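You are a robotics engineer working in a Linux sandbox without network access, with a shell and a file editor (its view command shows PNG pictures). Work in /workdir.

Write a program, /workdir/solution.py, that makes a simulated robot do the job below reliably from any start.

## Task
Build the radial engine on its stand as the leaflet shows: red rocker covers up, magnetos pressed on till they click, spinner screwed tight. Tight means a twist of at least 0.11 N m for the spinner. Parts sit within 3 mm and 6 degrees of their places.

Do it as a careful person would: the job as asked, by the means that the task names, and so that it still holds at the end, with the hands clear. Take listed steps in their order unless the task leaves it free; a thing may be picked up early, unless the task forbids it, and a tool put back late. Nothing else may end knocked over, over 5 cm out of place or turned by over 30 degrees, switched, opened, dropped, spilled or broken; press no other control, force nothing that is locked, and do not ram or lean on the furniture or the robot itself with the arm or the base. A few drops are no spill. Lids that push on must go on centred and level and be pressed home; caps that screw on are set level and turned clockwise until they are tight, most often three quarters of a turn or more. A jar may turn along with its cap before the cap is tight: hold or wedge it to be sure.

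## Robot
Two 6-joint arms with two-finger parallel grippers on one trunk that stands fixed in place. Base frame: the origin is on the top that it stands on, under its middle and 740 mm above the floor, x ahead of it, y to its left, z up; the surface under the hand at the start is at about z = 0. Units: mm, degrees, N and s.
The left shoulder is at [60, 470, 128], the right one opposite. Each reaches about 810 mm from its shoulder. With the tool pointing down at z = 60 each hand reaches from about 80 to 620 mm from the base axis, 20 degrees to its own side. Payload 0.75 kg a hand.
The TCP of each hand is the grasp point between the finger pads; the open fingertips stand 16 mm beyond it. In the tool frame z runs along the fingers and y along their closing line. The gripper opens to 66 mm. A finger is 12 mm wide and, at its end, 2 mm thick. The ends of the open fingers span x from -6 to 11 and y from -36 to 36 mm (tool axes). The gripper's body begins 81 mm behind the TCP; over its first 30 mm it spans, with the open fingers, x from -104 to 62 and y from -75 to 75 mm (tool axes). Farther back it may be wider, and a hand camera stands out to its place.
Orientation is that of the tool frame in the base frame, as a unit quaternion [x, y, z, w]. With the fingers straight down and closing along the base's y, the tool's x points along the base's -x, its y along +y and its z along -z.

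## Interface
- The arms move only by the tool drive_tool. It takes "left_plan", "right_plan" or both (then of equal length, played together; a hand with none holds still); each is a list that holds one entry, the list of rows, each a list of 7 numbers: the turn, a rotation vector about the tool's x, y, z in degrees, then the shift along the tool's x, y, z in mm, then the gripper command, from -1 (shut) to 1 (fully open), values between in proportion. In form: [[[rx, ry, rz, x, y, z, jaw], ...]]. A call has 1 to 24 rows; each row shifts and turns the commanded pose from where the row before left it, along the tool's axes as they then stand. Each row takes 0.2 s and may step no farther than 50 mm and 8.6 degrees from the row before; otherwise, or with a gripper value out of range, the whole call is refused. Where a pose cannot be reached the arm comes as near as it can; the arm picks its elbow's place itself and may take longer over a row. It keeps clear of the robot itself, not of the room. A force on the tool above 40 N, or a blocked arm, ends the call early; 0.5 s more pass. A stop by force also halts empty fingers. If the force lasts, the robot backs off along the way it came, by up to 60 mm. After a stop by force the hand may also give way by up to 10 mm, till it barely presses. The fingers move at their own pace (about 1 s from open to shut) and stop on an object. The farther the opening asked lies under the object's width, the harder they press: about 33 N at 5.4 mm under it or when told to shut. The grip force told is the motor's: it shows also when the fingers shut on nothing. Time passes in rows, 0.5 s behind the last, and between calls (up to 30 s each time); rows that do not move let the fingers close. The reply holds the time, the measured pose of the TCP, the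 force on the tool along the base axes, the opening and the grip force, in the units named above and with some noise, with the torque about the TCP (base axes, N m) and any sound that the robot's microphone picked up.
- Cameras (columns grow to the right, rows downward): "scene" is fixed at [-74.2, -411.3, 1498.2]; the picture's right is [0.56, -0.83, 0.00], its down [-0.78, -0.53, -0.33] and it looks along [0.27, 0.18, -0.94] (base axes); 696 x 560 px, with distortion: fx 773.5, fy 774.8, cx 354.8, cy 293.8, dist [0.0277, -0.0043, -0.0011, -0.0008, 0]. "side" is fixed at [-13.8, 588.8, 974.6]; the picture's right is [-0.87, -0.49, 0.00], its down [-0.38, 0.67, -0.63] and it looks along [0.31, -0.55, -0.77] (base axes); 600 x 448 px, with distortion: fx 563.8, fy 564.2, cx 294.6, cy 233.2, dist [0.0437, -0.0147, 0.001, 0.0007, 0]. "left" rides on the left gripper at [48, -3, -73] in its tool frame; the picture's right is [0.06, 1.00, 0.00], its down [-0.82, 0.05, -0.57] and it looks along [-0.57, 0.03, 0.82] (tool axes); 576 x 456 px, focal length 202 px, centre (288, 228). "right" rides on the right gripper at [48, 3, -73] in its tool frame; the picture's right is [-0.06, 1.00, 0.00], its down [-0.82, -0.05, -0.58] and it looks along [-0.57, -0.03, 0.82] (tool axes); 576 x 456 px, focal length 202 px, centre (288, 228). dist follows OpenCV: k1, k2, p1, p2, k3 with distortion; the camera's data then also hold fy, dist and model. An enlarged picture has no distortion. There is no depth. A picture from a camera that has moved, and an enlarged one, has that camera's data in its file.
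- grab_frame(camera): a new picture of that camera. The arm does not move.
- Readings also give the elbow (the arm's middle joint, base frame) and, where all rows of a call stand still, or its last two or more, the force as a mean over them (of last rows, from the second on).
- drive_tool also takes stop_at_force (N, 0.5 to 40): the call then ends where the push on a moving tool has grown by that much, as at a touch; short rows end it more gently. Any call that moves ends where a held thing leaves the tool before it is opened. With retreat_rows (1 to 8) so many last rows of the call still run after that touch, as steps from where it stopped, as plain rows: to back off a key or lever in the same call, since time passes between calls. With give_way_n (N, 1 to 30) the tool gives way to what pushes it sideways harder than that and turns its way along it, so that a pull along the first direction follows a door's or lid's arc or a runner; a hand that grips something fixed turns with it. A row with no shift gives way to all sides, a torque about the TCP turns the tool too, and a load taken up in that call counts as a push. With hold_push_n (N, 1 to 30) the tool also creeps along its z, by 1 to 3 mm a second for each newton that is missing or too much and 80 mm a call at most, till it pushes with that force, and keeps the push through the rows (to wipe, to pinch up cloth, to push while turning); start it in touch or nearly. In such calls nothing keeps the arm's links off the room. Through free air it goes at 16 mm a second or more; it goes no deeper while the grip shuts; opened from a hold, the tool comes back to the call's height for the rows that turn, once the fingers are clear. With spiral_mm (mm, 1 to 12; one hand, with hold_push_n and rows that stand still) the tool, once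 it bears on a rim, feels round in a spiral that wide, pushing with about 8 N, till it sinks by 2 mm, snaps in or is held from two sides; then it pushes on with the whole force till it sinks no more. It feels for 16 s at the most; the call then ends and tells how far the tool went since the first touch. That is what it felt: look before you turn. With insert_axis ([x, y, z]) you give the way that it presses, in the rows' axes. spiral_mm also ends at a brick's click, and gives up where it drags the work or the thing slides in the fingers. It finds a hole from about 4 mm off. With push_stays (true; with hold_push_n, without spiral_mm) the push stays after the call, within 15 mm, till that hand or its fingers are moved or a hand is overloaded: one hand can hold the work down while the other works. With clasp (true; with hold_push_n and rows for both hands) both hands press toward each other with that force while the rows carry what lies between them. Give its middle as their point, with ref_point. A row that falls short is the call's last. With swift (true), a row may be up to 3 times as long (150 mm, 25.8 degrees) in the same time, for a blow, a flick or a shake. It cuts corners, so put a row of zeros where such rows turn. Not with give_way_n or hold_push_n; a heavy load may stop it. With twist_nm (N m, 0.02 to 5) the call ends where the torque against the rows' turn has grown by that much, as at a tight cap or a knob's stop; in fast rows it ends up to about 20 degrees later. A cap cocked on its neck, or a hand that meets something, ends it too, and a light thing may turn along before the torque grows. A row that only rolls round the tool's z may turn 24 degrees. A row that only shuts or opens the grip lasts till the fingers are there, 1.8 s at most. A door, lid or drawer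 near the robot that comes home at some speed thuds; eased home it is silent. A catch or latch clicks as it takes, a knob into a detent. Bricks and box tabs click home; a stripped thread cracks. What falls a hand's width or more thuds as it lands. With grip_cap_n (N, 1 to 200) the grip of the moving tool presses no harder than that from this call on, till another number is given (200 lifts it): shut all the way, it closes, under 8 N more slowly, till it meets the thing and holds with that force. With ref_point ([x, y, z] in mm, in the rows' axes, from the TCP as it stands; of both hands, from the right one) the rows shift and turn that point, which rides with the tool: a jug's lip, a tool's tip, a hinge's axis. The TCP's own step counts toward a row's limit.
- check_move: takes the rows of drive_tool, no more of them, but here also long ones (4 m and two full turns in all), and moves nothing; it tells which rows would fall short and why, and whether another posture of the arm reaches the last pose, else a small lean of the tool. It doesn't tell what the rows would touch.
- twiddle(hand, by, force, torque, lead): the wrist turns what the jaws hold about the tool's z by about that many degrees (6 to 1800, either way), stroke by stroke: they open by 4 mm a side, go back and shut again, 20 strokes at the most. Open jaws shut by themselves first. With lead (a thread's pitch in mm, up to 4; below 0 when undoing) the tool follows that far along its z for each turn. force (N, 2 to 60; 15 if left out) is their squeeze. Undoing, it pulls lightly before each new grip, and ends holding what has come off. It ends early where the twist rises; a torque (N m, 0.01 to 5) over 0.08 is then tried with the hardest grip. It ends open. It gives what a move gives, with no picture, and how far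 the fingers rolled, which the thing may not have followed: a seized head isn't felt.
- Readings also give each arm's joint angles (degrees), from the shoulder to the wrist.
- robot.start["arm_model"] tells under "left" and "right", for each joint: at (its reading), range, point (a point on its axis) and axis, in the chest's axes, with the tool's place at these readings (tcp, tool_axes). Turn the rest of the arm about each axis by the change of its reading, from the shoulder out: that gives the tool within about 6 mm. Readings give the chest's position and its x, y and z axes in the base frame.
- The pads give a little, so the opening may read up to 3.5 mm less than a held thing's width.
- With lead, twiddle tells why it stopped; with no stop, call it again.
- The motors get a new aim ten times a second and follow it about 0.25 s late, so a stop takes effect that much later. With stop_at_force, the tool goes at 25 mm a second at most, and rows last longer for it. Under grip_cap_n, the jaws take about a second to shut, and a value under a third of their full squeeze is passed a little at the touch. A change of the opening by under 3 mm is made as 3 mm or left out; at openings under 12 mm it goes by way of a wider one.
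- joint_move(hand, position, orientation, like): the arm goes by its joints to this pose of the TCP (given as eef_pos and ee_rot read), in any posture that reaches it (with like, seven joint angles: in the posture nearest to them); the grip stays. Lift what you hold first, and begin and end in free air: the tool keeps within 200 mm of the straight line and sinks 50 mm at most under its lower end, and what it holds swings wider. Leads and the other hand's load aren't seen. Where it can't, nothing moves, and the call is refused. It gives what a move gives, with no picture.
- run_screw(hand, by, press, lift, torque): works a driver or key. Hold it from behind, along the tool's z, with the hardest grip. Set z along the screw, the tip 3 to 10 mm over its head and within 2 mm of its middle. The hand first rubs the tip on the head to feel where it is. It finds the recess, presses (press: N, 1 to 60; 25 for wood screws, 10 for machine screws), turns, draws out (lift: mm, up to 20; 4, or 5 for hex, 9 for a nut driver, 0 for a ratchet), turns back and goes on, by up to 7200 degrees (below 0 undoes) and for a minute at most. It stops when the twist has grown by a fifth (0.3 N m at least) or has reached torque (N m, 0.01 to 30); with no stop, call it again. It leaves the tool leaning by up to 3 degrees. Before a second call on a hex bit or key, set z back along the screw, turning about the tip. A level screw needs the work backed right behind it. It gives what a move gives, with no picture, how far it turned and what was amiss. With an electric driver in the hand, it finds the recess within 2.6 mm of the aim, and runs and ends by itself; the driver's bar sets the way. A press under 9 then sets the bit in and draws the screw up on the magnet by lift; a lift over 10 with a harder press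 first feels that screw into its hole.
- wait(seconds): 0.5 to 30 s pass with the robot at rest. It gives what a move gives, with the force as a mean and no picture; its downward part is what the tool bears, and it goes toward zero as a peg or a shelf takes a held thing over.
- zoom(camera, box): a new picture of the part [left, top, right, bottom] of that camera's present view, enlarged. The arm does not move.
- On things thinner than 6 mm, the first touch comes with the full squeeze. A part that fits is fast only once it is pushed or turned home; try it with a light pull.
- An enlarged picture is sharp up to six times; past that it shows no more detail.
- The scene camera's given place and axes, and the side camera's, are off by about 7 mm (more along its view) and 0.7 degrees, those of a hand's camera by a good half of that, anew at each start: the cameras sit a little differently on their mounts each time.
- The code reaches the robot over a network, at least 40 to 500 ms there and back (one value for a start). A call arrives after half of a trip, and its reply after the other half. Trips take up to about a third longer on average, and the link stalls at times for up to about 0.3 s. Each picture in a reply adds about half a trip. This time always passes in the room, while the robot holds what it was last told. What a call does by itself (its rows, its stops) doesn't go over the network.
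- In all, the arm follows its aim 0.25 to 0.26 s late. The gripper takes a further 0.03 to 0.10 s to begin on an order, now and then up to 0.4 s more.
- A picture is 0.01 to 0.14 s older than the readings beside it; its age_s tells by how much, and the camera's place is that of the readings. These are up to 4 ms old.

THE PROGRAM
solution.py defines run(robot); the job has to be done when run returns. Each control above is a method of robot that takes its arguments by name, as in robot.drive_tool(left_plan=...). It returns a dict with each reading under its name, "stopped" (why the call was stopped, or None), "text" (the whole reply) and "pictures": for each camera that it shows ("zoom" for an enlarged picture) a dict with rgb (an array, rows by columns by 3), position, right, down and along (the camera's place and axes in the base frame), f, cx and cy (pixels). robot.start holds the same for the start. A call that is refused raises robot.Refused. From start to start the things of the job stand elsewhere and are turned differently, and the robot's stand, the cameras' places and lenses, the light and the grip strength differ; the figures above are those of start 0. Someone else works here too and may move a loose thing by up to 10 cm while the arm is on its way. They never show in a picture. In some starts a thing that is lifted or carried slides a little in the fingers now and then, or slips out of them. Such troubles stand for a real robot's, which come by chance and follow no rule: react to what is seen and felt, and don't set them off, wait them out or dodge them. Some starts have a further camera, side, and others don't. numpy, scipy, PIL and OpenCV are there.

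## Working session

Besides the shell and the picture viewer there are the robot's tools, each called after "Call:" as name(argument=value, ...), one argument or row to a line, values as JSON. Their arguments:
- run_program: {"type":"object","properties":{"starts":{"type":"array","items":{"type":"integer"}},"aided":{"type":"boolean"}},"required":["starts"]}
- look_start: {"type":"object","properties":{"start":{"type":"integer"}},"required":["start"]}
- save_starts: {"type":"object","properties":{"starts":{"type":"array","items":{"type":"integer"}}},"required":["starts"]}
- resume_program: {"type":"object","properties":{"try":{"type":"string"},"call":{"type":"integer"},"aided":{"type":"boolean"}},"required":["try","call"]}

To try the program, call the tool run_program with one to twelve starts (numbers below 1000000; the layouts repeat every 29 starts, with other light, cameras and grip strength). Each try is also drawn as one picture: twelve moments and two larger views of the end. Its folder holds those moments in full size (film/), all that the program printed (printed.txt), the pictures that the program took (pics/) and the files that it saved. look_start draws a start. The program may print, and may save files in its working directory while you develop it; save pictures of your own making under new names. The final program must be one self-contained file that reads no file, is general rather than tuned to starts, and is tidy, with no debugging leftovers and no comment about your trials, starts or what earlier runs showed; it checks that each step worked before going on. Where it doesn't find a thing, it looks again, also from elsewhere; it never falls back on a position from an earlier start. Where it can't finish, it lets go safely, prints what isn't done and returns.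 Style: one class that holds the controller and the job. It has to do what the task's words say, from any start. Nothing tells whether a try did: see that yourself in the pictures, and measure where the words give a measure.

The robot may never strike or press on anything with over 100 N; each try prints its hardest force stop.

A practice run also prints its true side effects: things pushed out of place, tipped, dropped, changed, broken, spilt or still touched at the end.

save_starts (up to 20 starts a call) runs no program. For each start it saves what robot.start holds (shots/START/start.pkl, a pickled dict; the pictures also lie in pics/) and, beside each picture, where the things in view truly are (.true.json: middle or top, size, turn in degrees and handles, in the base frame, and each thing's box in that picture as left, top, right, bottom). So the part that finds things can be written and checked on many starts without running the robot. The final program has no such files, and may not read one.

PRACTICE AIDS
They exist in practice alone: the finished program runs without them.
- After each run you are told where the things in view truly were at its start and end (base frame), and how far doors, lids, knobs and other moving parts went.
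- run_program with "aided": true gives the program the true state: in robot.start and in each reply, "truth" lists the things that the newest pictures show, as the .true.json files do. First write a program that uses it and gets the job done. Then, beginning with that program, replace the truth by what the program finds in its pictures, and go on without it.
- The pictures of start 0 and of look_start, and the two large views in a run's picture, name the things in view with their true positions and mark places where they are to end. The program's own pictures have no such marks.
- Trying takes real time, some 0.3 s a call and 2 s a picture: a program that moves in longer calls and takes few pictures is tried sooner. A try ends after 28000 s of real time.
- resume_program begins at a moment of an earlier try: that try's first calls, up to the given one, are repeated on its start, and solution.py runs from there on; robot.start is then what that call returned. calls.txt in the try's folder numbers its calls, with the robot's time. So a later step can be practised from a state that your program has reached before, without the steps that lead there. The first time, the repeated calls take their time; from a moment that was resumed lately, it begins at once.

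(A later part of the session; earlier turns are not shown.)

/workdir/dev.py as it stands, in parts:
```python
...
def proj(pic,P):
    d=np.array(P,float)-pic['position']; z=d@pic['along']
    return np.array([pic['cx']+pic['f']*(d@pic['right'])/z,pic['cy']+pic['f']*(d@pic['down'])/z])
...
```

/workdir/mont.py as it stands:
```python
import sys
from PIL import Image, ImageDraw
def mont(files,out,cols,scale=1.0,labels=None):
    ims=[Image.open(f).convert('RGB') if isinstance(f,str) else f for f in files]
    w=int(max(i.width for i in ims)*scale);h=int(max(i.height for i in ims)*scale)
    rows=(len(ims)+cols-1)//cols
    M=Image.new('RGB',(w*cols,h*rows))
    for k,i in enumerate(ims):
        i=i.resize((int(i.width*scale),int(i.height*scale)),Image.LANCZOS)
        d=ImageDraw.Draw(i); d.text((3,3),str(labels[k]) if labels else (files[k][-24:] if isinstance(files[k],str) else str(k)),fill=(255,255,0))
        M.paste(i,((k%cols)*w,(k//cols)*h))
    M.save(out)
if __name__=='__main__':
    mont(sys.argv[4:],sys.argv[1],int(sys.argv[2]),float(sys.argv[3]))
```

View /workdir/v/b.png

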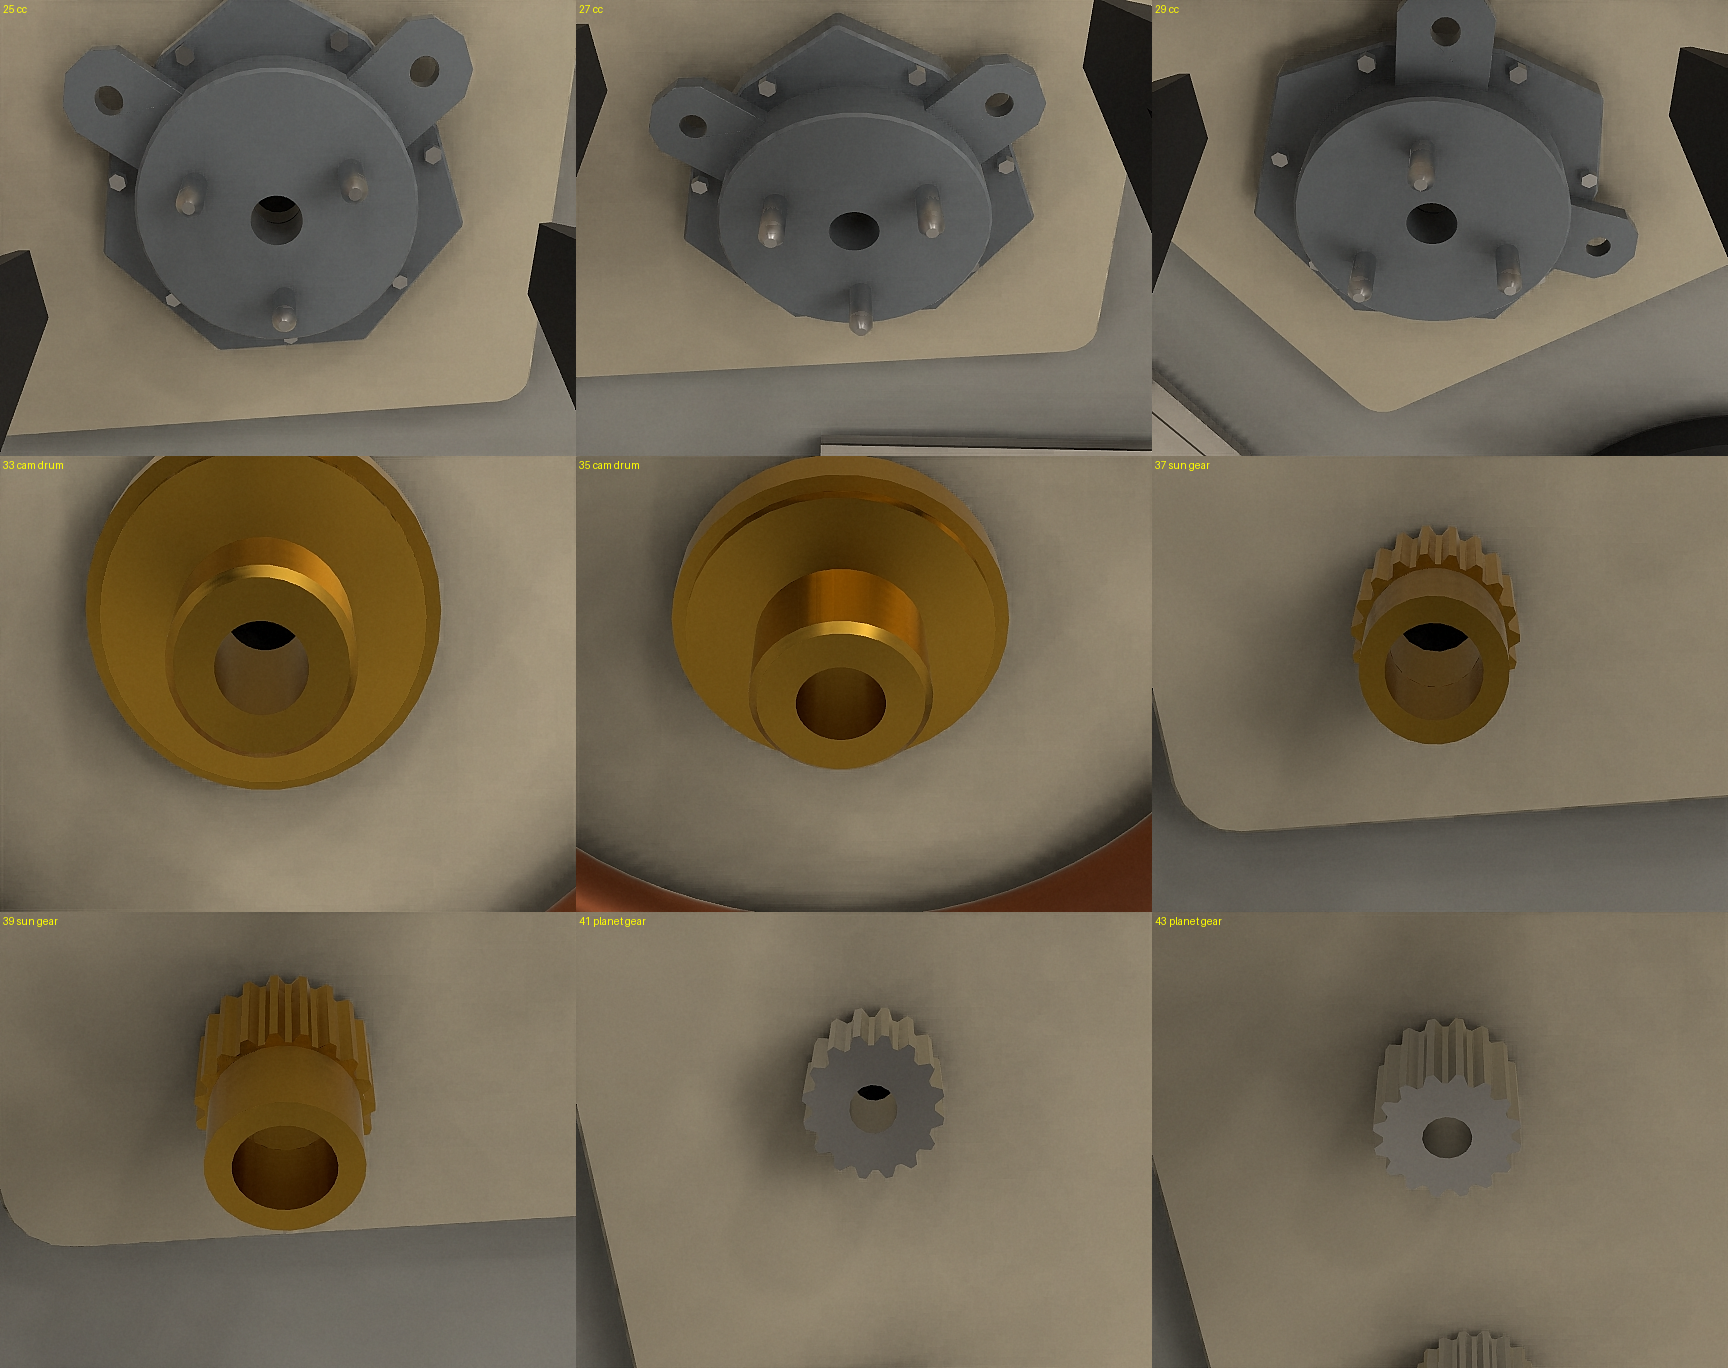

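View /workdir/v/a.png

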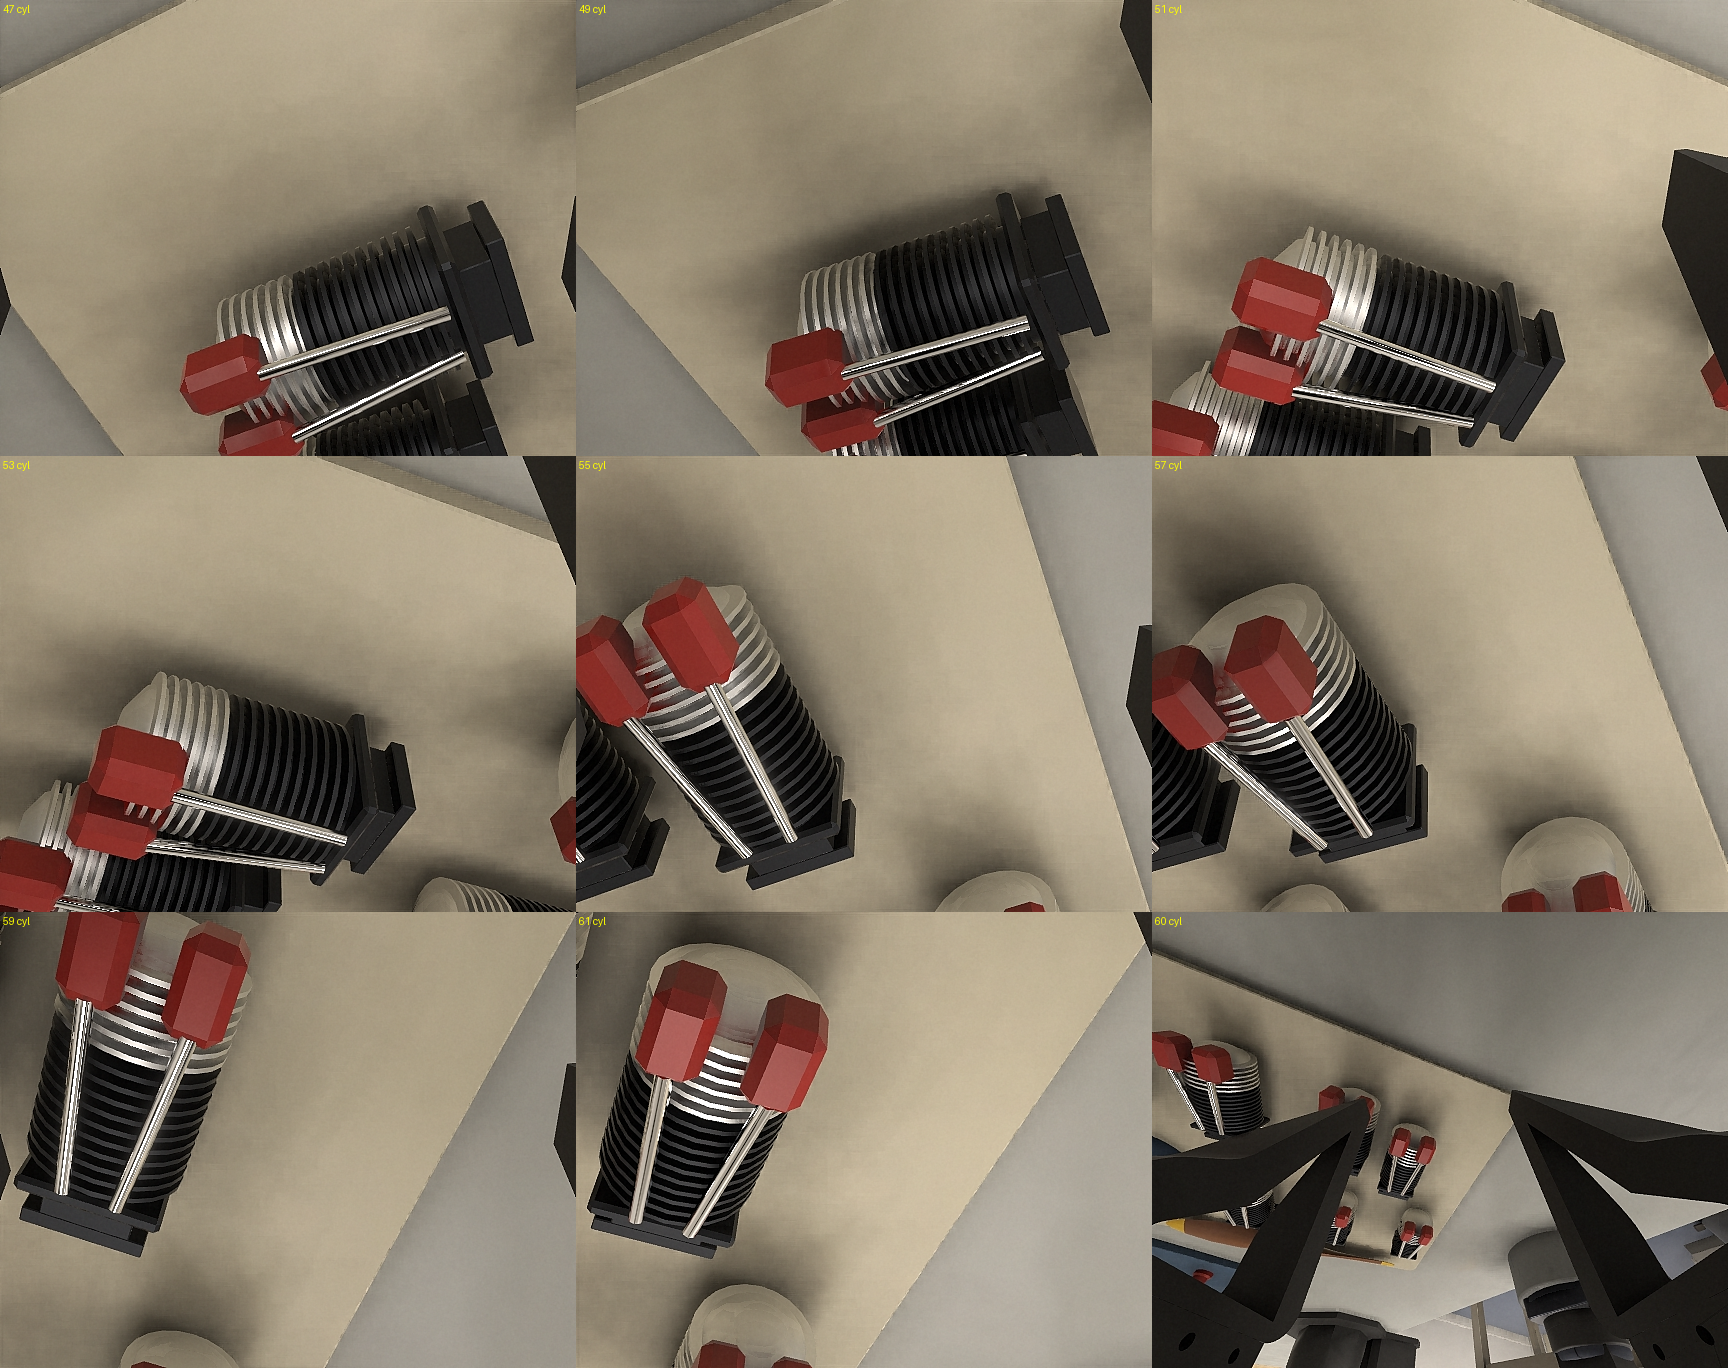

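```bash
cd /workdir; cat > geo.py <<'E'
"""Development geometry tools: convex solids, edge samples, ray casts, overlays, bundle adjustment."""
import numpy as np, cv2
from scipy.spatial import ConvexHull
from scipy.spatial.transform import Rotation as Rot
np.set_printoptions(precision=2,suppress=True,linewidth=200)
def rot(axis,deg): return Rot.from_euler(axis,deg,degrees=True).as_matrix()
def frame(R=np.eye(3),p=(0,0,0)):
    T=np.eye(4);T[:3,:3]=R;T[:3,3]=p;return T
def inv(T): return frame(T[:3,:3].T,-T[:3,:3].T@T[:3,3])
def apply(T,P): return np.asarray(P)@T[:3,:3].T+T[:3,3]
def twist(x): return frame(Rot.from_rotvec(x[3:]).as_matrix(),x[:3])
def untwist(T): return np.r_[T[:3,3],Rot.from_matrix(T[:3,:3]).as_rotvec()]
def deg6(x): return np.r_[x[:3],np.degrees(x[3:])]
def lathe(profile,at=(0,0),n=32,phase=0.0):
    a=(np.arange(n)+phase)*2*np.pi/n
    return np.array([[at[0]+r*np.cos(t),at[1]+r*np.sin(t),z] for r,z in profile for t in a])
def box(xs,ys,zs): return np.array([[x,y,z] for x in xs for y in ys for z in zs],float)
def turned(V,deg): return V@rot('z',deg).T
def campose(pic):
    R=np.array([pic['right'],pic['down'],pic['along']],float).T
    u,_,v=np.linalg.svd(R);return frame(u@v,pic['position'])
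def build(solids,step=0.5):
    """solids: list of (vertices, material)."""
    M=dict(solids=[],V=np.vstack([s[0] for s in solids]));off=0;E=[]
    for k,(V,mat) in enumerate(solids):
        h=ConvexHull(V);eq=h.equations
        keep=[]
        for e in eq:
            if not keep or np.abs(np.array(keep)-e).max(1).min()>1e-4: keep.append(e)
        c=(V.min(0)+V.max(0))/2
        M['solids'].append((np.array(keep),c,np.linalg.norm(V-c,axis=1).max(),mat))
        for f,(tri,nb) in enumerate(zip(h.simplices,h.neighbors)):
            for j in range(3):
                if nb[j]>f and eq[f,:3]@eq[nb[j],:3]<0.99995:
                    E.append((off+tri[(j+1)%3],off+tri[(j+2)%3],*eq[f,:3],*eq[nb[j],:3],k))
        off+=len(V)
    E=np.array(E);i,j=E[:,0].astype(int),E[:,1].astype(int)
    L=np.linalg.norm(M['V'][i]-M['V'][j],axis=1);n=np.maximum(1,np.round(L/step)).astype(int)
    idx=np.repeat(np.arange(len(E)),n);t=(np.arange(n.sum())-np.repeat(np.cumsum(n)-n,n)+.5)/n[idx]
    M.update(i=i[idx],j=j[idx],t=t,n1=E[idx,2:5],n2=E[idx,5:8],k=E[idx,8].astype(int))
    M['P']=M['V'][M['i']]*(1-t[:,None])+M['V'][M['j']]*t[:,None]
    M['D']=((M['V'][j]-M['V'][i])/L[:,None])[idx]
    M['sharp']=(M['n1']*M['n2']).sum(1)<np.cos(np.radians(28))
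    return M
def cast(bodies,rays):
    """bodies: list of (model, pose in camera). rays: unit. -> distance, normal (camera), material, body."""
    N=len(rays);dist=np.full(N,np.inf);nor=np.zeros((N,3));mat=np.full(N,-1);who=np.full(N,-1)
    for b,(M,T) in enumerate(bodies):
        R=T[:3,:3];o=-R.T@T[:3,3];d=rays@R
        for eq,c,rad,m in M['solids']:
            v=c-o;s=d@v;ix=np.nonzero((v@v-s*s<rad*rad)&(s>-rad)&(s-rad<dist))[0]
            if not len(ix): continue
            den=d[ix]@eq[:,:3].T;num=-(eq[:,:3]@o+eq[:,3])
            den[np.abs(den)<1e-9]=1e-9
            t=num/den;tin=np.where(den<0,t,-np.inf);f=tin.argmax(1);t0=tin.max(1);t1=np.where(den>0,t,np.inf).min(1)
            hit=(t0<t1)&(t0>0)&(t0<dist[ix]);ix=ix[hit]
            dist[ix]=t0[hit];nor[ix]=eq[f[hit],:3]@R.T;mat[ix]=m;who[ix]=b
    return dist,nor,mat,who
def project(pic,X): return X[...,:2]/X[...,2:]*pic['f']+[pic['cx'],pic['cy']]
def unproject(pic,u):
    r=np.c_[(u-[pic['cx'],pic['cy']])/pic['f'],np.ones(len(u))];return r/np.linalg.norm(r,axis=1)[:,None]
def samples(pic,bodies,b,gap=4,side=1.2):
    M,T=bodies[b];o=-T[:3,:3].T@T[:3,3];v=o-M['P']
    f1=(v*M['n1']).sum(1)>0;f2=(v*M['n2']).sum(1)>0
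    ix=np.nonzero((f1!=f2)|(M['sharp']&f1))[0]
    X=apply(T,M['P'][ix]);ok=X[:,2]>10;ix=ix[ok];X=X[ok];u=project(pic,X);H,W=pic['rgb'].shape[:2]
    tg=project(pic,X+0.01*M['D'][ix]@T[:3,:3].T)-u;ln=np.linalg.norm(tg,axis=1);tg/=ln[:,None]+1e-12
    ok=(u[:,0]>4)&(u[:,0]<W-5)&(u[:,1]>4)&(u[:,1]<H-5)&(ln>0.002*pic['f']/X[:,2])
    ix,X,u,tg=ix[ok],X[ok],u[ok],tg[ok];n=np.c_[-tg[:,1],tg[:,0]]
    a=cast(bodies,unproject(pic,u+side*n));c=cast(bodies,unproject(pic,u-side*n))
    r=np.linalg.norm(X,axis=1);tol=0.5+6*side*r/pic['f']
    with np.errstate(invalid='ignore'):
        near=np.minimum(a[0],c[0]);differ=(a[2]!=c[2])|((a[1]*c[1]).sum(1)<0.9)|(np.abs(a[0]-c[0])>3*tol)
        ok=differ&(near>r-tol)&((a[3]==b)|(c[3]==b))&(near<r+2*tol)
    ix,u,n=ix[ok],u[ok],n[ok]
    key=np.c_[u//gap,M['i'][ix]*0+np.round(np.arctan2(n[:,1],n[:,0])%np.pi/0.8)]
    _,k=np.unique(key,axis=0,return_index=True)
    return ix[k],u[k],n[k]
def prep(pic,blur=1.0):
    return cv2.GaussianBlur(np.log(pic['rgb'].astype(np.float32)+25),(0,0),blur)
def peaks(img,u,n,L,K=4):
    s=np.arange(-L-1,L+2,dtype=np.float32);tg=np.c_[n[:,1],-n[:,0]];prof=0
    for w in (-2,-1,0,1,2):
        q=(u[:,None]+s[None,:,None]*n[:,None]+w*tg[:,None]).astype(np.float32)
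        prof=prof+cv2.remap(img,q[...,0]-OFF,q[...,1]-OFF,cv2.INTER_LINEAR,borderMode=cv2.BORDER_REPLICATE)/5
    g=np.linalg.norm(prof[:,2:]-prof[:,:-2],axis=2)/2
    m=g[:,1:-1];pk=np.where((m>=g[:,:-2])&(m>g[:,2:]),m,0)
    o=np.argsort(-pk,axis=1)[:,:K];r=np.arange(len(u))[:,None]
    a,b,c=g[r,o],g[r,o+1],g[r,o+2]
    return o+1-L+np.clip((a-c)/(2*(a-2*b+c)-1e-9),-.5,.5),pk[r,o]
OFF=0.5
def assign(d,g,pred,sig,g0=0.012):
    w=(g*g/(g*g+g0*g0))*np.sqrt(np.minimum(g,0.1)/0.03)*np.exp(-0.5*((d-pred[:,None])/sig)**2);s=w.sum(1)
    return (w*d).sum(1)/(s+1e-12),s/(s+0.15)
def overlay(pic,bodies,scale=1,gain=1.6,gap=3,only=None):
    im=np.clip(255*(pic['rgb']/255.)**(1/gain),0,255).astype(np.uint8)
    im=cv2.resize(im,None,fx=scale,fy=scale,interpolation=cv2.INTER_CUBIC)
    cols=[(0,255,0),(255,0,255),(0,255,255),(255,255,0),(255,80,0)]
    for b in (range(len(bodies)) if only is None else only):
        ix,u,n=samples(pic,bodies,b,gap)
        for x,y in (u-OFF+.5)*scale: im[min(int(y),len(im)-1),min(int(x),im.shape[1]-1)]=cols[b%5]
    return im
def bundle(make,par,free,views,sigs=(6,4,3,2,1.5,1,1),verbose=True,psig=None):
    """views: dicts with pic, T (model in camera), optional others (occluders), optional prior."""
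    par=dict(par)
    for it,sig in enumerate(sigs):
        M=build(make(par));dV=[]
        for k in free:
            q=dict(par);q[k]+=1e-3;dV.append((np.vstack([s[0] for s in make(q)])-M['V'])/1e-3)
        data=[]
        for v in views:
            if 'img' not in v: v['img']=prep(v['pic'])
            ix,u,n=samples(v['pic'],[(M,v['T'])]+v.get('others',[]),0)
            d,g=peaks(v['img'],u,n,int(2.5*sig+3))
            X=apply(v['T'],M['P'][ix]);f=v['pic']['f']
            G=np.c_[n*f/X[:,2:],-(n*X[:,:2]).sum(1)*f/X[:,2]**2]@v['T'][:3,:3]
            J=np.c_[G,np.cross(M['P'][ix],G)];t=M['t'][ix][:,None]
            Jp=np.array([(G*(D[M['i'][ix]]*(1-t)+D[M['j'][ix]]*t)).sum(1) for D in dV]).T.reshape(len(ix),len(free))
            data.append((J,Jp,d,g))
        nv=len(views);x=np.zeros(6*nv+len(free))
        for inner in range(6):
            H=np.diag(np.r_[np.tile([.01]*3+[300]*3,nv),[1/(psig or {}).get(k,1.0)**2 for k in free]]);b=np.zeros(len(x));res=[]
            for k,(J,Jp,d,g) in enumerate(data):
                ii=np.r_[6*k:6*k+6,6*nv:len(x)];A=np.c_[J,Jp];pred=A@x[ii]
                z,w=assign(d,g,pred,sig);res.append((np.sqrt((w*(z-pred)**2).sum()/w.sum()),w.mean()));w=w/sig**2
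                H[np.ix_(ii,ii)]+=A.T@(A*w[:,None]);b[ii]+=A.T@(w*z)
            x=np.linalg.solve(H,b)
        for k,v in enumerate(views): v['T']=v['T']@twist(x[6*k:6*k+6]);v['res']=res[k]
        for k,dx in zip(free,x[6*nv:]): par[k]+=dx
    sd=np.sqrt(np.diag(np.linalg.inv(H)))[6*nv:]
    if verbose:
        print(' '.join(f'{k}={par[k]:.2f}({s:.2f})' for k,s in zip(free,sd)));print(np.array(res).T)
    return par
def shift_search(pic,M,T,rng=60,others=[],scales=(1,)):
    """2-D search; returns moved T."""
    img=prep(pic,2.0);gx=cv2.Sobel(img,5,1,0)/8;gy=cv2.Sobel(img,5,0,1)/8;best=(-1,)
    c=apply(T,(M['V'].min(0)+M['V'].max(0))/2)
    for sc in scales:
        T2=T.copy();T2[:3,3]+=c*(sc-1)
        ix,u,n=samples(pic,[(M,T2)]+others,0,8);s=np.arange(-rng,rng+1,2);H,W=img.shape[:2]
        x=np.clip(u[:,0].astype(int)[:,None,None]+s[None,None,:],0,W-1);y=np.clip(u[:,1].astype(int)[:,None,None]+s[None,:,None],0,H-1)
        gn=np.linalg.norm(gx[y,x]*n[:,0,None,None,None]+gy[y,x]*n[:,1,None,None,None],axis=3)
        gt=np.linalg.norm(gx[y,x]*n[:,1,None,None,None]-gy[y,x]*n[:,0,None,None,None],axis=3)
        S=((gn-gt)/(gn+gt+0.02)).mean(0);j,i=np.unravel_index(S.argmax(),S.shape)
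        if S.max()>best[0]:
            u0=project(pic,c);a,b=unproject(pic,np.array([u0,u0+[s[i],s[j]]]))
            best=(S.max(),frame(Rot.from_rotvec(np.cross(a,b)).as_matrix())@T2)
    return best[1],best[0]
E
cat > models.py <<'E'
from geo import *
T7=np.tan(np.pi/7)
STAND=dict(rb=62,hb=8,rb2=59,hb2=11,rc=20,z0=44,zf=50,zs=56,zt=76,ao=38,ai=33,nw=8.5,ch=2,cz=2.5,rs=5,zth=138,rth=5,ztc=148.5,rtop=4,top=150,rd=2.25,pd=39.2,zd=102,zd2=106,rd2=1,
  aw=4,az0=24,az1=30,ae=78,l0=54,l1=58,l2=74,lz=40,lc=2,lcz=3)
def stand(p):
    g=type('P',(),p);S=[(lathe([(g.rb,0),(g.rb,g.hb),(g.rb2,g.hb2)],n=64),0),(lathe([(g.rc,g.hb2),(g.rc,g.z0)]),1)]
    S.append((np.vstack([turned(box([g.ao],[g.ao*T7],[g.z0,g.zf]),90+k*360/7) for k in range(7)]),1))
    for k in range(7):
        a=90+k*360/7
        S.append((turned(np.array([[x,s*x*T7,z] for x in(g.ai,g.ao) for s in(-1,1) for z in(g.zf,g.zs)]),a),1))
        for s in(-1,1):
            S.append((turned(np.array([[x,s*y,z] for x in(g.ai,g.ao) for y,z in((g.nw,g.zs),(x*T7,g.zs),(x*T7,g.zt),(g.nw+g.ch,g.zt),(g.nw,g.zt-g.cz))]),a),1))
    S.append((lathe([(g.rs,g.zf),(g.rs,g.zth)]),2));S.append((lathe([(g.rth,g.zth),(g.rth,g.ztc),(g.rtop,g.top)]),3))
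    for s in(-1,1): S.append((turned(lathe([(g.rd,g.zt),(g.rd,g.zd),(g.rd2,g.zd2)],(g.pd,0),16),-90+s*360/7),3))
    for a in(45,135,225,315):
        S.append((turned(box([10,g.ae],[-g.aw,g.aw],[g.az0,g.az1]),a),0))
        S.append((turned(np.array([[x,y,z] for y in(-g.aw,g.aw) for x,z in((g.l0,g.az1),(g.l1,g.az1),(g.l1,g.lz-g.lcz),(g.l1-g.lc,g.lz),(g.l0,g.lz))]),a),0))
        S.append((turned(np.array([[x,y,z] for y in(-g.aw,g.aw) for x,z in((g.ae,g.az1),(g.l2,g.az1),(g.l2,g.lz-g.lcz),(g.l2+g.lc,g.lz),(g.ae,g.lz))]),a),0))
    return S
E
cat > t1.py <<'E'
from models import *
import pickle,time
from PIL import Image
from mont import mont
L=pickle.load(open('runs/005_start12/log.pkl','rb'))
W=frame(rot('z',-111),[403,-199,0]);M=build(stand(STAND));ims=[]
print({k:v for k,v in L[1]['pic'].items() if k!='rgb'},L[1]['box'])
for i in (1,7,17,19,21,18):
    pic=L[i]['pic'];T=inv(campose(pic))@W;t=time.time()
    T,s=shift_search(pic,M,T,70,scales=(.94,.97,1,1.03,1.06));print(s,time.time()-t)
    ims.append(Image.fromarray(overlay(pic,[(M,T)],gap=2)))
mont(ims,'v/a.png',3)
E
python3 t1.py
```

```text
{'position': array([ 335.3, -196.9,  267.5]), 'right': array([0.07, 1.  , 0.  ]), 'down': array([ 0.82, -0.05,  0.58]), 'along': array([ 0.57, -0.04, -0.82]), 'f': 681.3, 'cx': 282.9, 'cy': 428.4, 'age_s': 0.037} [np.float64(204.6662257805686), np.float64(101.14725073559617), np.float64(375.9324538089126), np.float64(236.73301459136854)]
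0.21706695308966703 3.2450826168060303
0.25893382427820494 2.714834690093994
0.19997812469649764 3.306847333908081
0.1746150236973397 3.1814608573913574
0.18011463131639527 3.3646152019500732
0.19457581177190406 1.446545124053955
```

View /workdir/v/a.png

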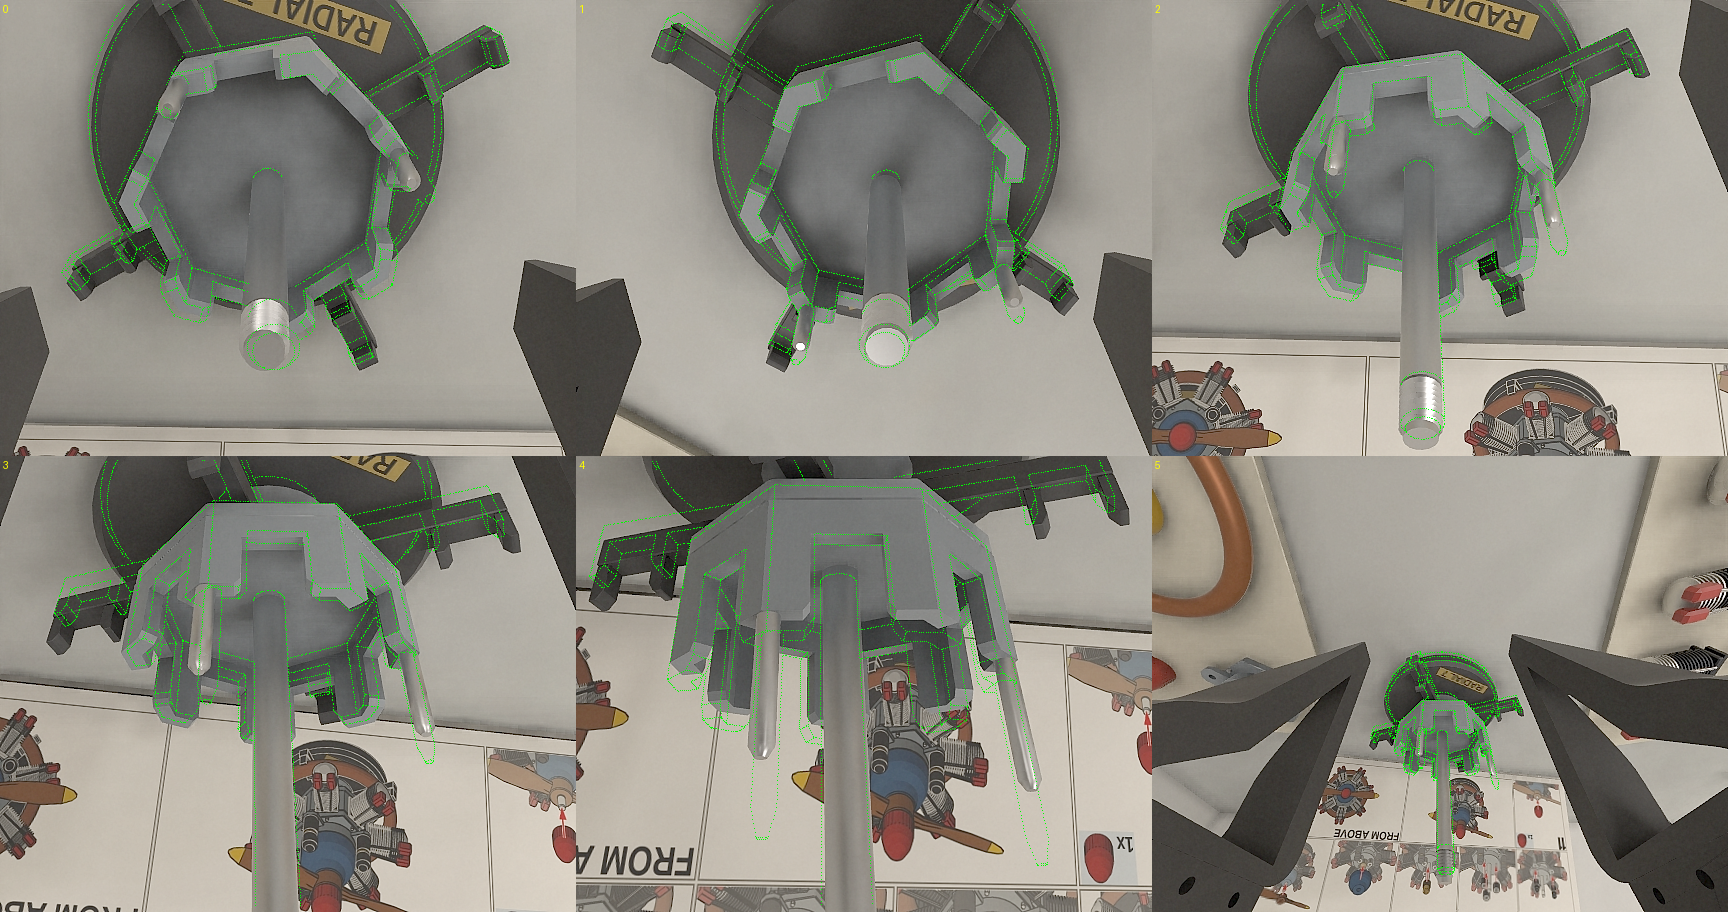

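```bash
cd /workdir; cat > t1.py <<'E'
from models import *
import pickle,time
from PIL import Image
from mont import mont
L=pickle.load(open('runs/005_start12/log.pkl','rb'))
W=frame(rot('z',-111),[403,-199,0]);P=dict(STAND);P.update(az0=30,az1=36,lz=46,zd=97,zd2=100,zt=75,zth=138,top=150)
M=build(stand(P));views=[]
for i in (1,3,5,7,9,11,13,15,17,19,21):
    pic=L[i]['pic'];T=inv(campose(pic))@W
    T,s=shift_search(pic,M,T,50,scales=(.96,1,1.04));views.append(dict(pic=pic,T=T))
bundle(stand,P,[],views,(10,8,6,4))
free=[k for k in P if k not in('rb','top')]
for rep in range(2):
    P=bundle(stand,P,free,views,(5,4,4,3,3,2,2,1.5,1,1),psig={k:2 for k in free})
pickle.dump((P,views),open('v/stand.pkl','wb'))
M=build(stand(P))
mont([Image.fromarray(overlay(views[i]['pic'],[(M,views[i]['T'])],gap=3)) for i in (0,3,5,8,9,10)],'v/a.png',3)
E
time python3 t1.py
```

```text
[[1.51 1.51 1.56 1.51 1.52 1.49 1.52 1.52 1.53 1.55 1.83]
 [0.92 0.92 0.92 0.93 0.92 0.92 0.92 0.92 0.91 0.92 0.9 ]]
hb=12.85(0.56) rb2=62.04(0.04) hb2=12.67(0.55) rc=20.88(0.12) z0=41.35(0.55) zf=46.81(0.55) zs=54.83(0.55) zt=70.70(0.55) ao=38.04(0.02) ai=32.96(0.02) nw=8.26(0.02) ch=-0.02(0.02) cz=7.43(2.00) rs=4.96(0.01) zth=137.58(0.55) rth=4.51(0.01) ztc=150.23(0.55) rtop=4.34(2.00) rd=2.58(0.01) pd=38.99(0.02) zd=91.95(0.55) zd2=93.86(0.55) rd2=1.16(0.02) aw=4.64(0.01) az0=26.41(0.55) az1=34.97(0.55) ae=77.87(0.05) l0=53.96(0.04) l1=58.40(0.03) l2=73.57(0.04) lz=44.64(0.55) lc=4.33(0.02) lcz=2.49(0.05)
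[[0.63 0.65 0.64 0.63 0.66 0.63 0.66 0.66 0.61 0.58 0.6 ]
 [0.85 0.85 0.85 0.86 0.85 0.84 0.85 0.84 0.83 0.83 0.84]]
hb=12.62(0.55) rb2=62.00(0.08) hb2=12.87(0.56) rc=21.01(0.12) z0=41.37(0.55) zf=46.83(0.55) zs=54.85(0.55) zt=70.72(0.55) ao=38.04(0.05) ai=32.96(0.04) nw=8.26(0.02) ch=-0.02(0.02) cz=9.86(2.00) rs=4.96(0.01) zth=137.57(0.55) rth=4.52(0.01) ztc=150.22(0.56) rtop=4.34(2.00) rd=2.59(0.01) pd=38.99(0.05) zd=91.90(0.55) zd2=93.86(0.55) rd2=1.16(0.02) aw=4.64(0.01) az0=26.41(0.55) az1=34.97(0.55) ae=77.87(0.10) l0=54.07(0.07) l1=58.38(0.08) l2=73.57(0.09) lz=44.65(0.55) lc=4.36(0.02) lcz=2.44(0.05)
[[0.64 0.65 0.64 0.63 0.66 0.64 0.67 0.67 0.61 0.57 0.6 ]
 [0.85 0.85 0.85 0.86 0.85 0.84 0.85 0.84 0.83 0.83 0.84]]
real	0m30.355s
user	0m46.512s
sys	0m1.456s
```

View /workdir/v/a.png

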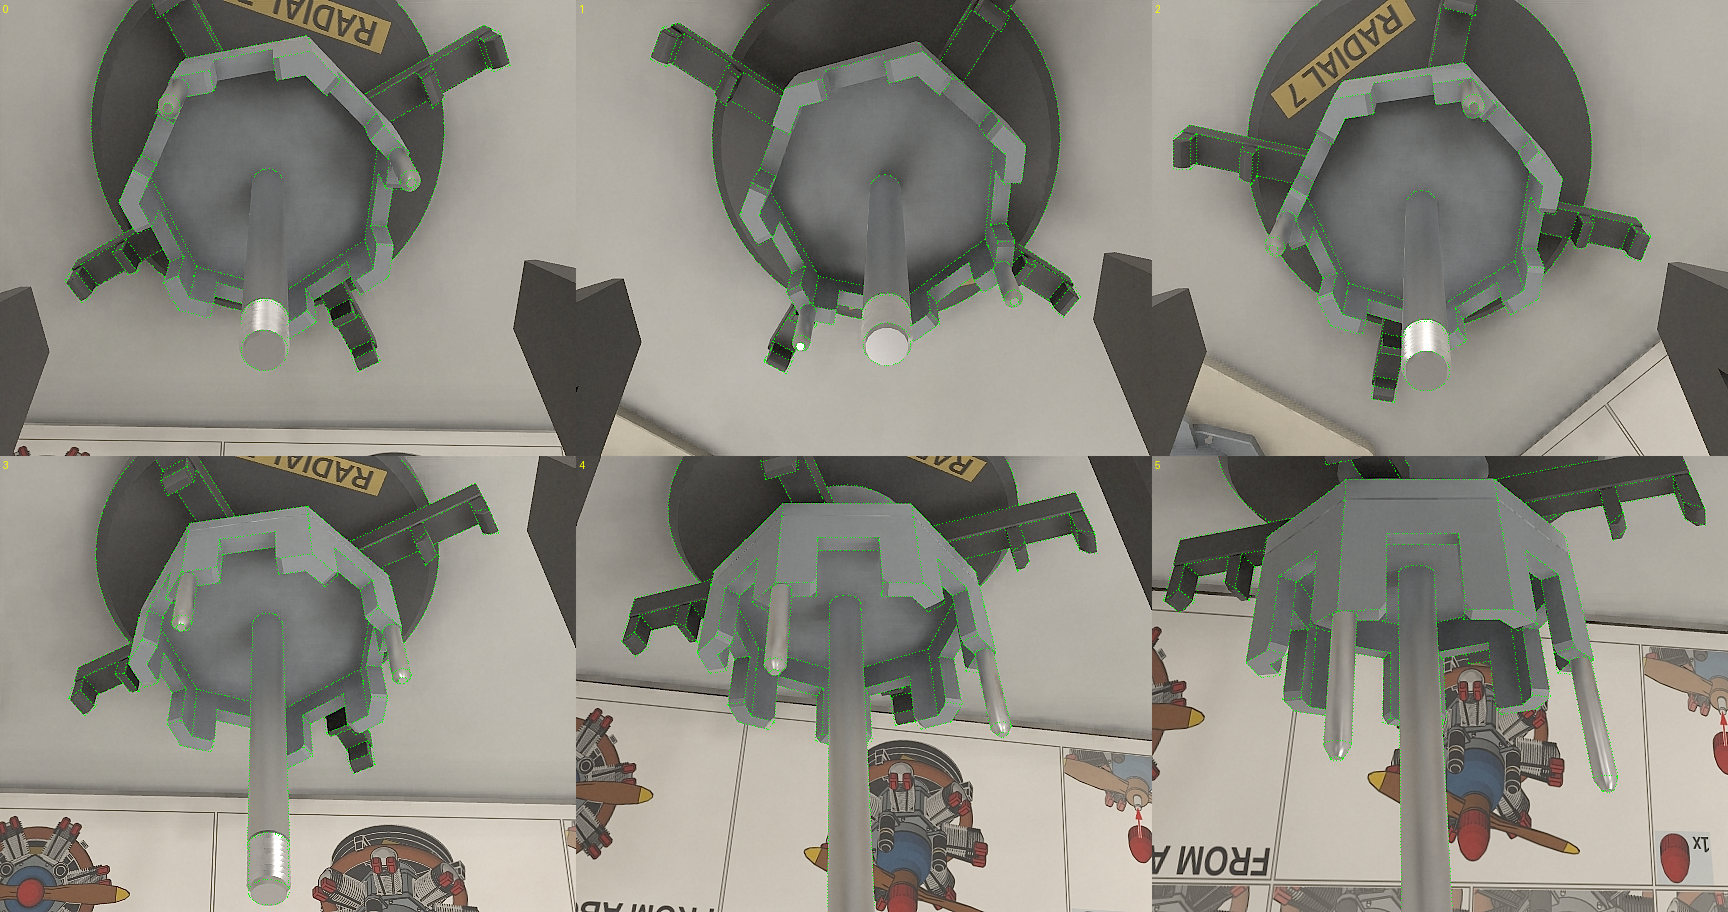

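```bash
cd /workdir; python3 - <<'E'
from geo import *
import pickle
from PIL import Image
from mont import mont
L=pickle.load(open('runs/005_start12/log.pkl','rb'))
def en(i,b,s=3):
    im=L[i]['pic']['rgb'][b[1]:b[3],b[0]:b[2]].astype(float);im=np.clip((im-10)*1.9,0,255).astype(np.uint8)
    return Image.fromarray(cv2.resize(im,None,fx=s,fy=s,interpolation=cv2.INTER_CUBIC))
mont([en(19,(150,20,430,200)),en(21,(90,90,370,270)),en(1,(150,20,430,200)),en(17,(170,270,450,450))],'v/a.png',2)
E
```

```text
(no output)
```

View /workdir/v/a.png

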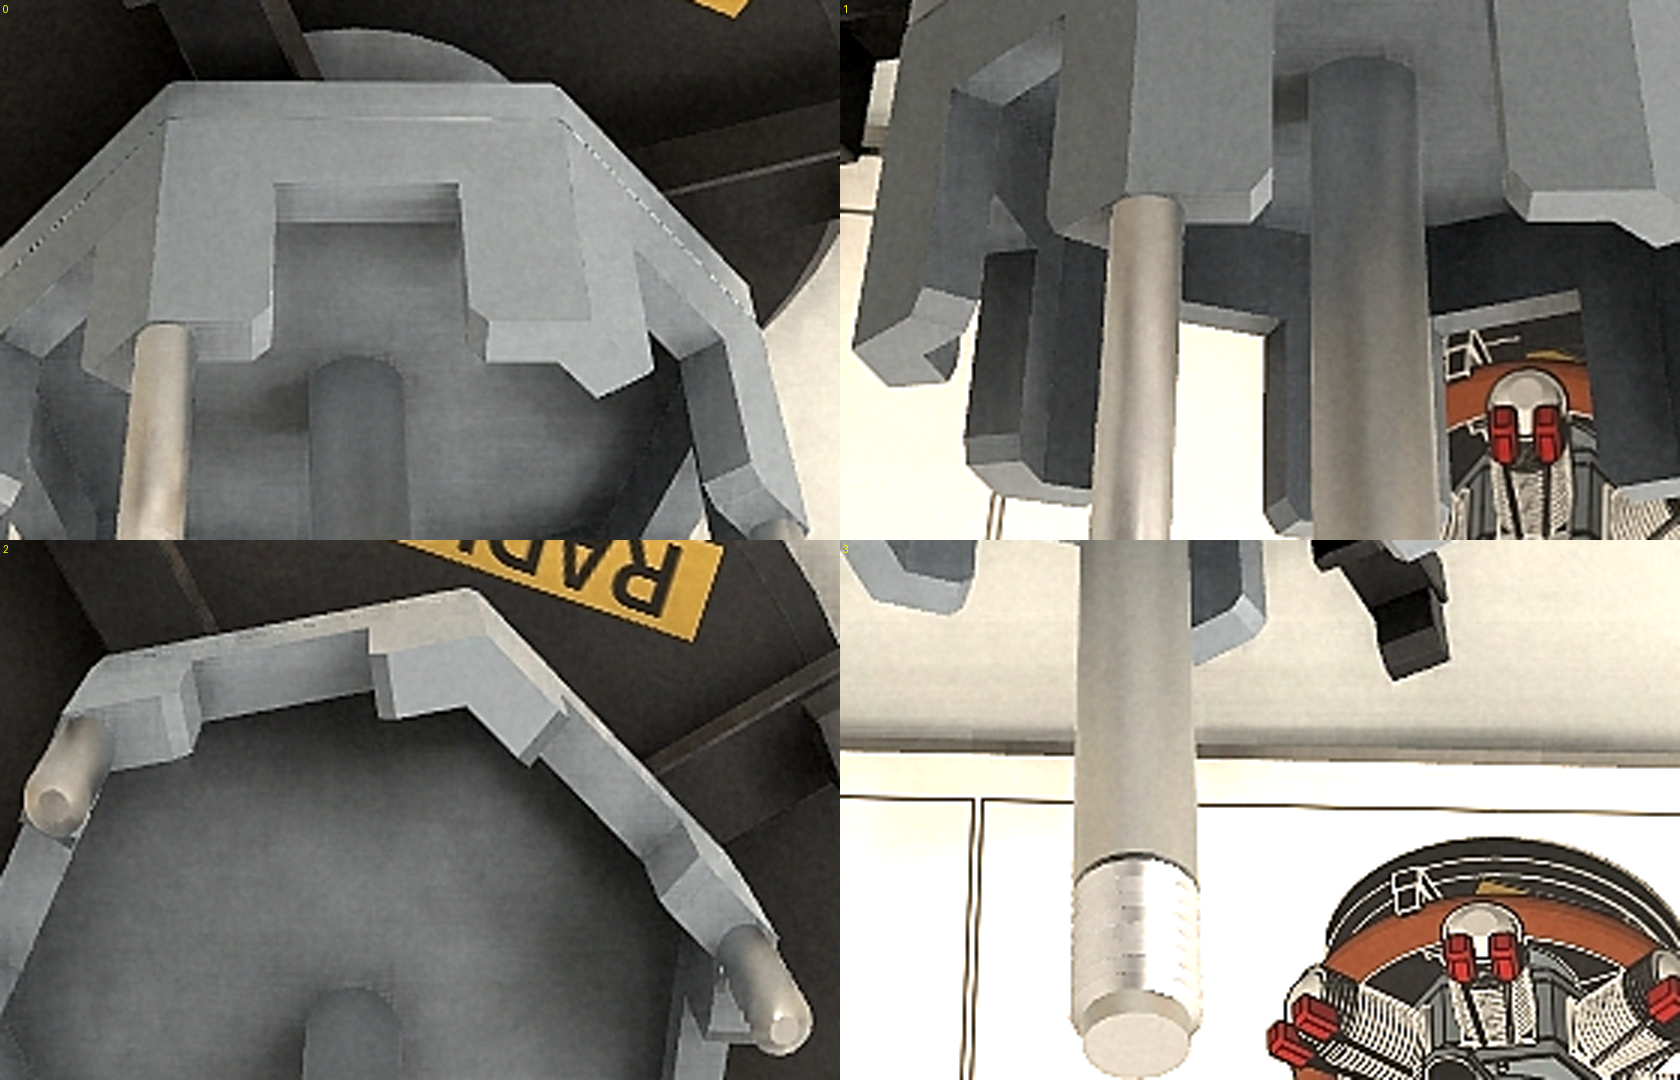

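```bash
cd /workdir; python3 - <<'E'
import re
s=open('models.py').read()
s=s[:s.index('STAND=')]+'''STAND=dict(zb=0,rb=62,hb=9,rb2=58,hb2=12,rc=21,z0=40.6,zf=46,zs=54,zt=70,ao=38,ai=33,nw=8.25,ch=1.5,cz=2,rs=5,zth=137,rth=4.9,ztc=147.5,rtop=4.5,top=149.5,rd=2.55,pd=39,zd=91.2,zd2=93.1,rd2=1.2,
  aw=4.6,az0=25.8,az1=34.2,ae=78,l0=54,l1=58.4,l2=73.6,lz=44,lc=2,lcz=3,lx=23,ly0=-52,ly1=-41)
def stand(p):
    g=type('P',(),p);S=[(lathe([(g.rb,g.zb),(g.rb,g.hb),(g.rb2,g.hb2)],n=64),0),(lathe([(g.rc,g.hb2),(g.rc,g.z0)]),1)]
    S.append((np.vstack([turned(box([g.ao],[g.ao*T7],[g.z0,g.zf]),90+k*360/7) for k in range(7)]),1))
    for k in range(7):
        a=90+k*360/7
        S.append((turned(np.array([[x,s*x*T7,z] for x in(g.ai,g.ao) for s in(-1,1) for z in(g.zf,g.zs)]),a),1))
        for s in(-1,1):
            S.append((turned(np.array([[x,s*y,z] for x in(g.ai,g.ao) for y,z in((g.nw,g.zs),(x*T7,g.zs),(x*T7,g.zt),(g.nw+g.ch,g.zt),(g.nw,g.zt-g.cz))]),a),1))
    S.append((lathe([(g.rs,g.zf),(g.rs,g.zth)]),2));S.append((lathe([(g.rth,g.zth),(g.rth,g.ztc)]),3));S.append((lathe([(g.rtop,g.ztc),(g.rtop,g.top)]),2))
    for s in(-1,1): S.append((turned(lathe([(g.rd,g.zt),(g.rd,g.zd),(g.rd2,g.zd2)],(g.pd,0),16),-90+s*360/7),3))
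    for a in(45,135,225,315):
        S.append((turned(box([10,g.ae],[-g.aw,g.aw],[g.az0,g.az1]),a),0))
        S.append((turned(np.array([[x,y,z] for y in(-g.aw,g.aw) for x,z in((g.l0,g.az1),(g.l1,g.az1),(g.l1,g.lz-g.lcz),(g.l1-g.lc,g.lz),(g.l0,g.lz))]),a),0))
        S.append((turned(np.array([[x,y,z] for y in(-g.aw,g.aw) for x,z in((g.ae,g.az1),(g.l2,g.az1),(g.l2,g.lz-g.lcz),(g.l2+g.lc,g.lz),(g.ae,g.lz))]),a),0))
    S.append((box([-g.lx,g.lx],[g.ly0,g.ly1],[g.hb2-1,g.hb2+.1]),4))
    return S
'''
open('models.py','w').write(s)
E
cat > t1.py <<'E'
from models import *
import pickle,time
from PIL import Image
from mont import mont
_,views=pickle.load(open('v/stand.pkl','rb'));P=dict(STAND)
bundle(stand,P,['lx','ly0','ly1'],views,(6,5,4,3,2))
free=[k for k in P if k not in('ao','zt')]
P=bundle(stand,P,['lx','ly0','ly1'],views,(6,5,4,3,2),psig=dict(lx=5,ly0=5,ly1=5))
P=bundle(stand,P,free,views,(2,2,1.5,1.5,1,1,1,1),psig={k:.3 for k in free})
pickle.dump((P,views),open('v/stand2.pkl','wb'))
M=build(stand(P))
mont([Image.fromarray(overlay(views[i]['pic'],[(M,views[i]['T'])],gap=4,scale=1.5,gain=2)) for i in (5,8)],'v/a.png',2)
E
time python3 t1.py
```

```text
lx=19.72(0.08) ly0=-50.32(0.05) ly1=-41.49(0.05)
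[[0.84 0.89 0.95 0.92 0.87 0.81 0.86 0.91 0.81 0.71 0.64]
 [0.89 0.89 0.89 0.9  0.89 0.88 0.89 0.89 0.89 0.9  0.9 ]]
lx=19.11(0.07) ly0=-50.32(0.05) ly1=-41.46(0.05)
[[0.85 0.88 0.95 0.92 0.87 0.82 0.87 0.91 0.81 0.7  0.66]
 [0.89 0.89 0.89 0.9  0.89 0.88 0.89 0.89 0.89 0.9  0.9 ]]
zb=-0.00(0.30) rb=61.86(0.02) hb=12.21(0.07) rb2=57.87(0.02) hb2=16.22(0.05) rc=24.10(0.09) z0=40.60(0.03) zf=45.99(0.03) zs=54.02(0.02) ai=32.91(0.01) nw=8.24(0.01) ch=1.52(0.01) cz=1.69(0.03) rs=4.95(0.01) zth=136.04(0.06) rth=4.33(0.01) ztc=148.28(0.05) rtop=4.06(0.01) top=149.78(0.05) rd=2.60(0.01) pd=38.96(0.01) zd=90.59(0.04) zd2=93.01(0.04) rd2=1.19(0.02) aw=4.62(0.01) az0=25.60(0.04) az1=34.16(0.03) ae=77.78(0.02) l0=53.97(0.02) l1=58.33(0.02) l2=73.57(0.02) lz=43.88(0.03) lc=2.04(0.02) lcz=2.80(0.05) lx=17.09(0.04) ly0=-50.40(0.03) ly1=-41.41(0.02)
[[0.59 0.59 0.58 0.58 0.6  0.59 0.63 0.62 0.55 0.52 0.52]
 [0.84 0.84 0.84 0.86 0.85 0.83 0.83 0.83 0.85 0.86 0.87]]
real	0m15.825s
user	0m27.474s
sys	0m2.078s
```

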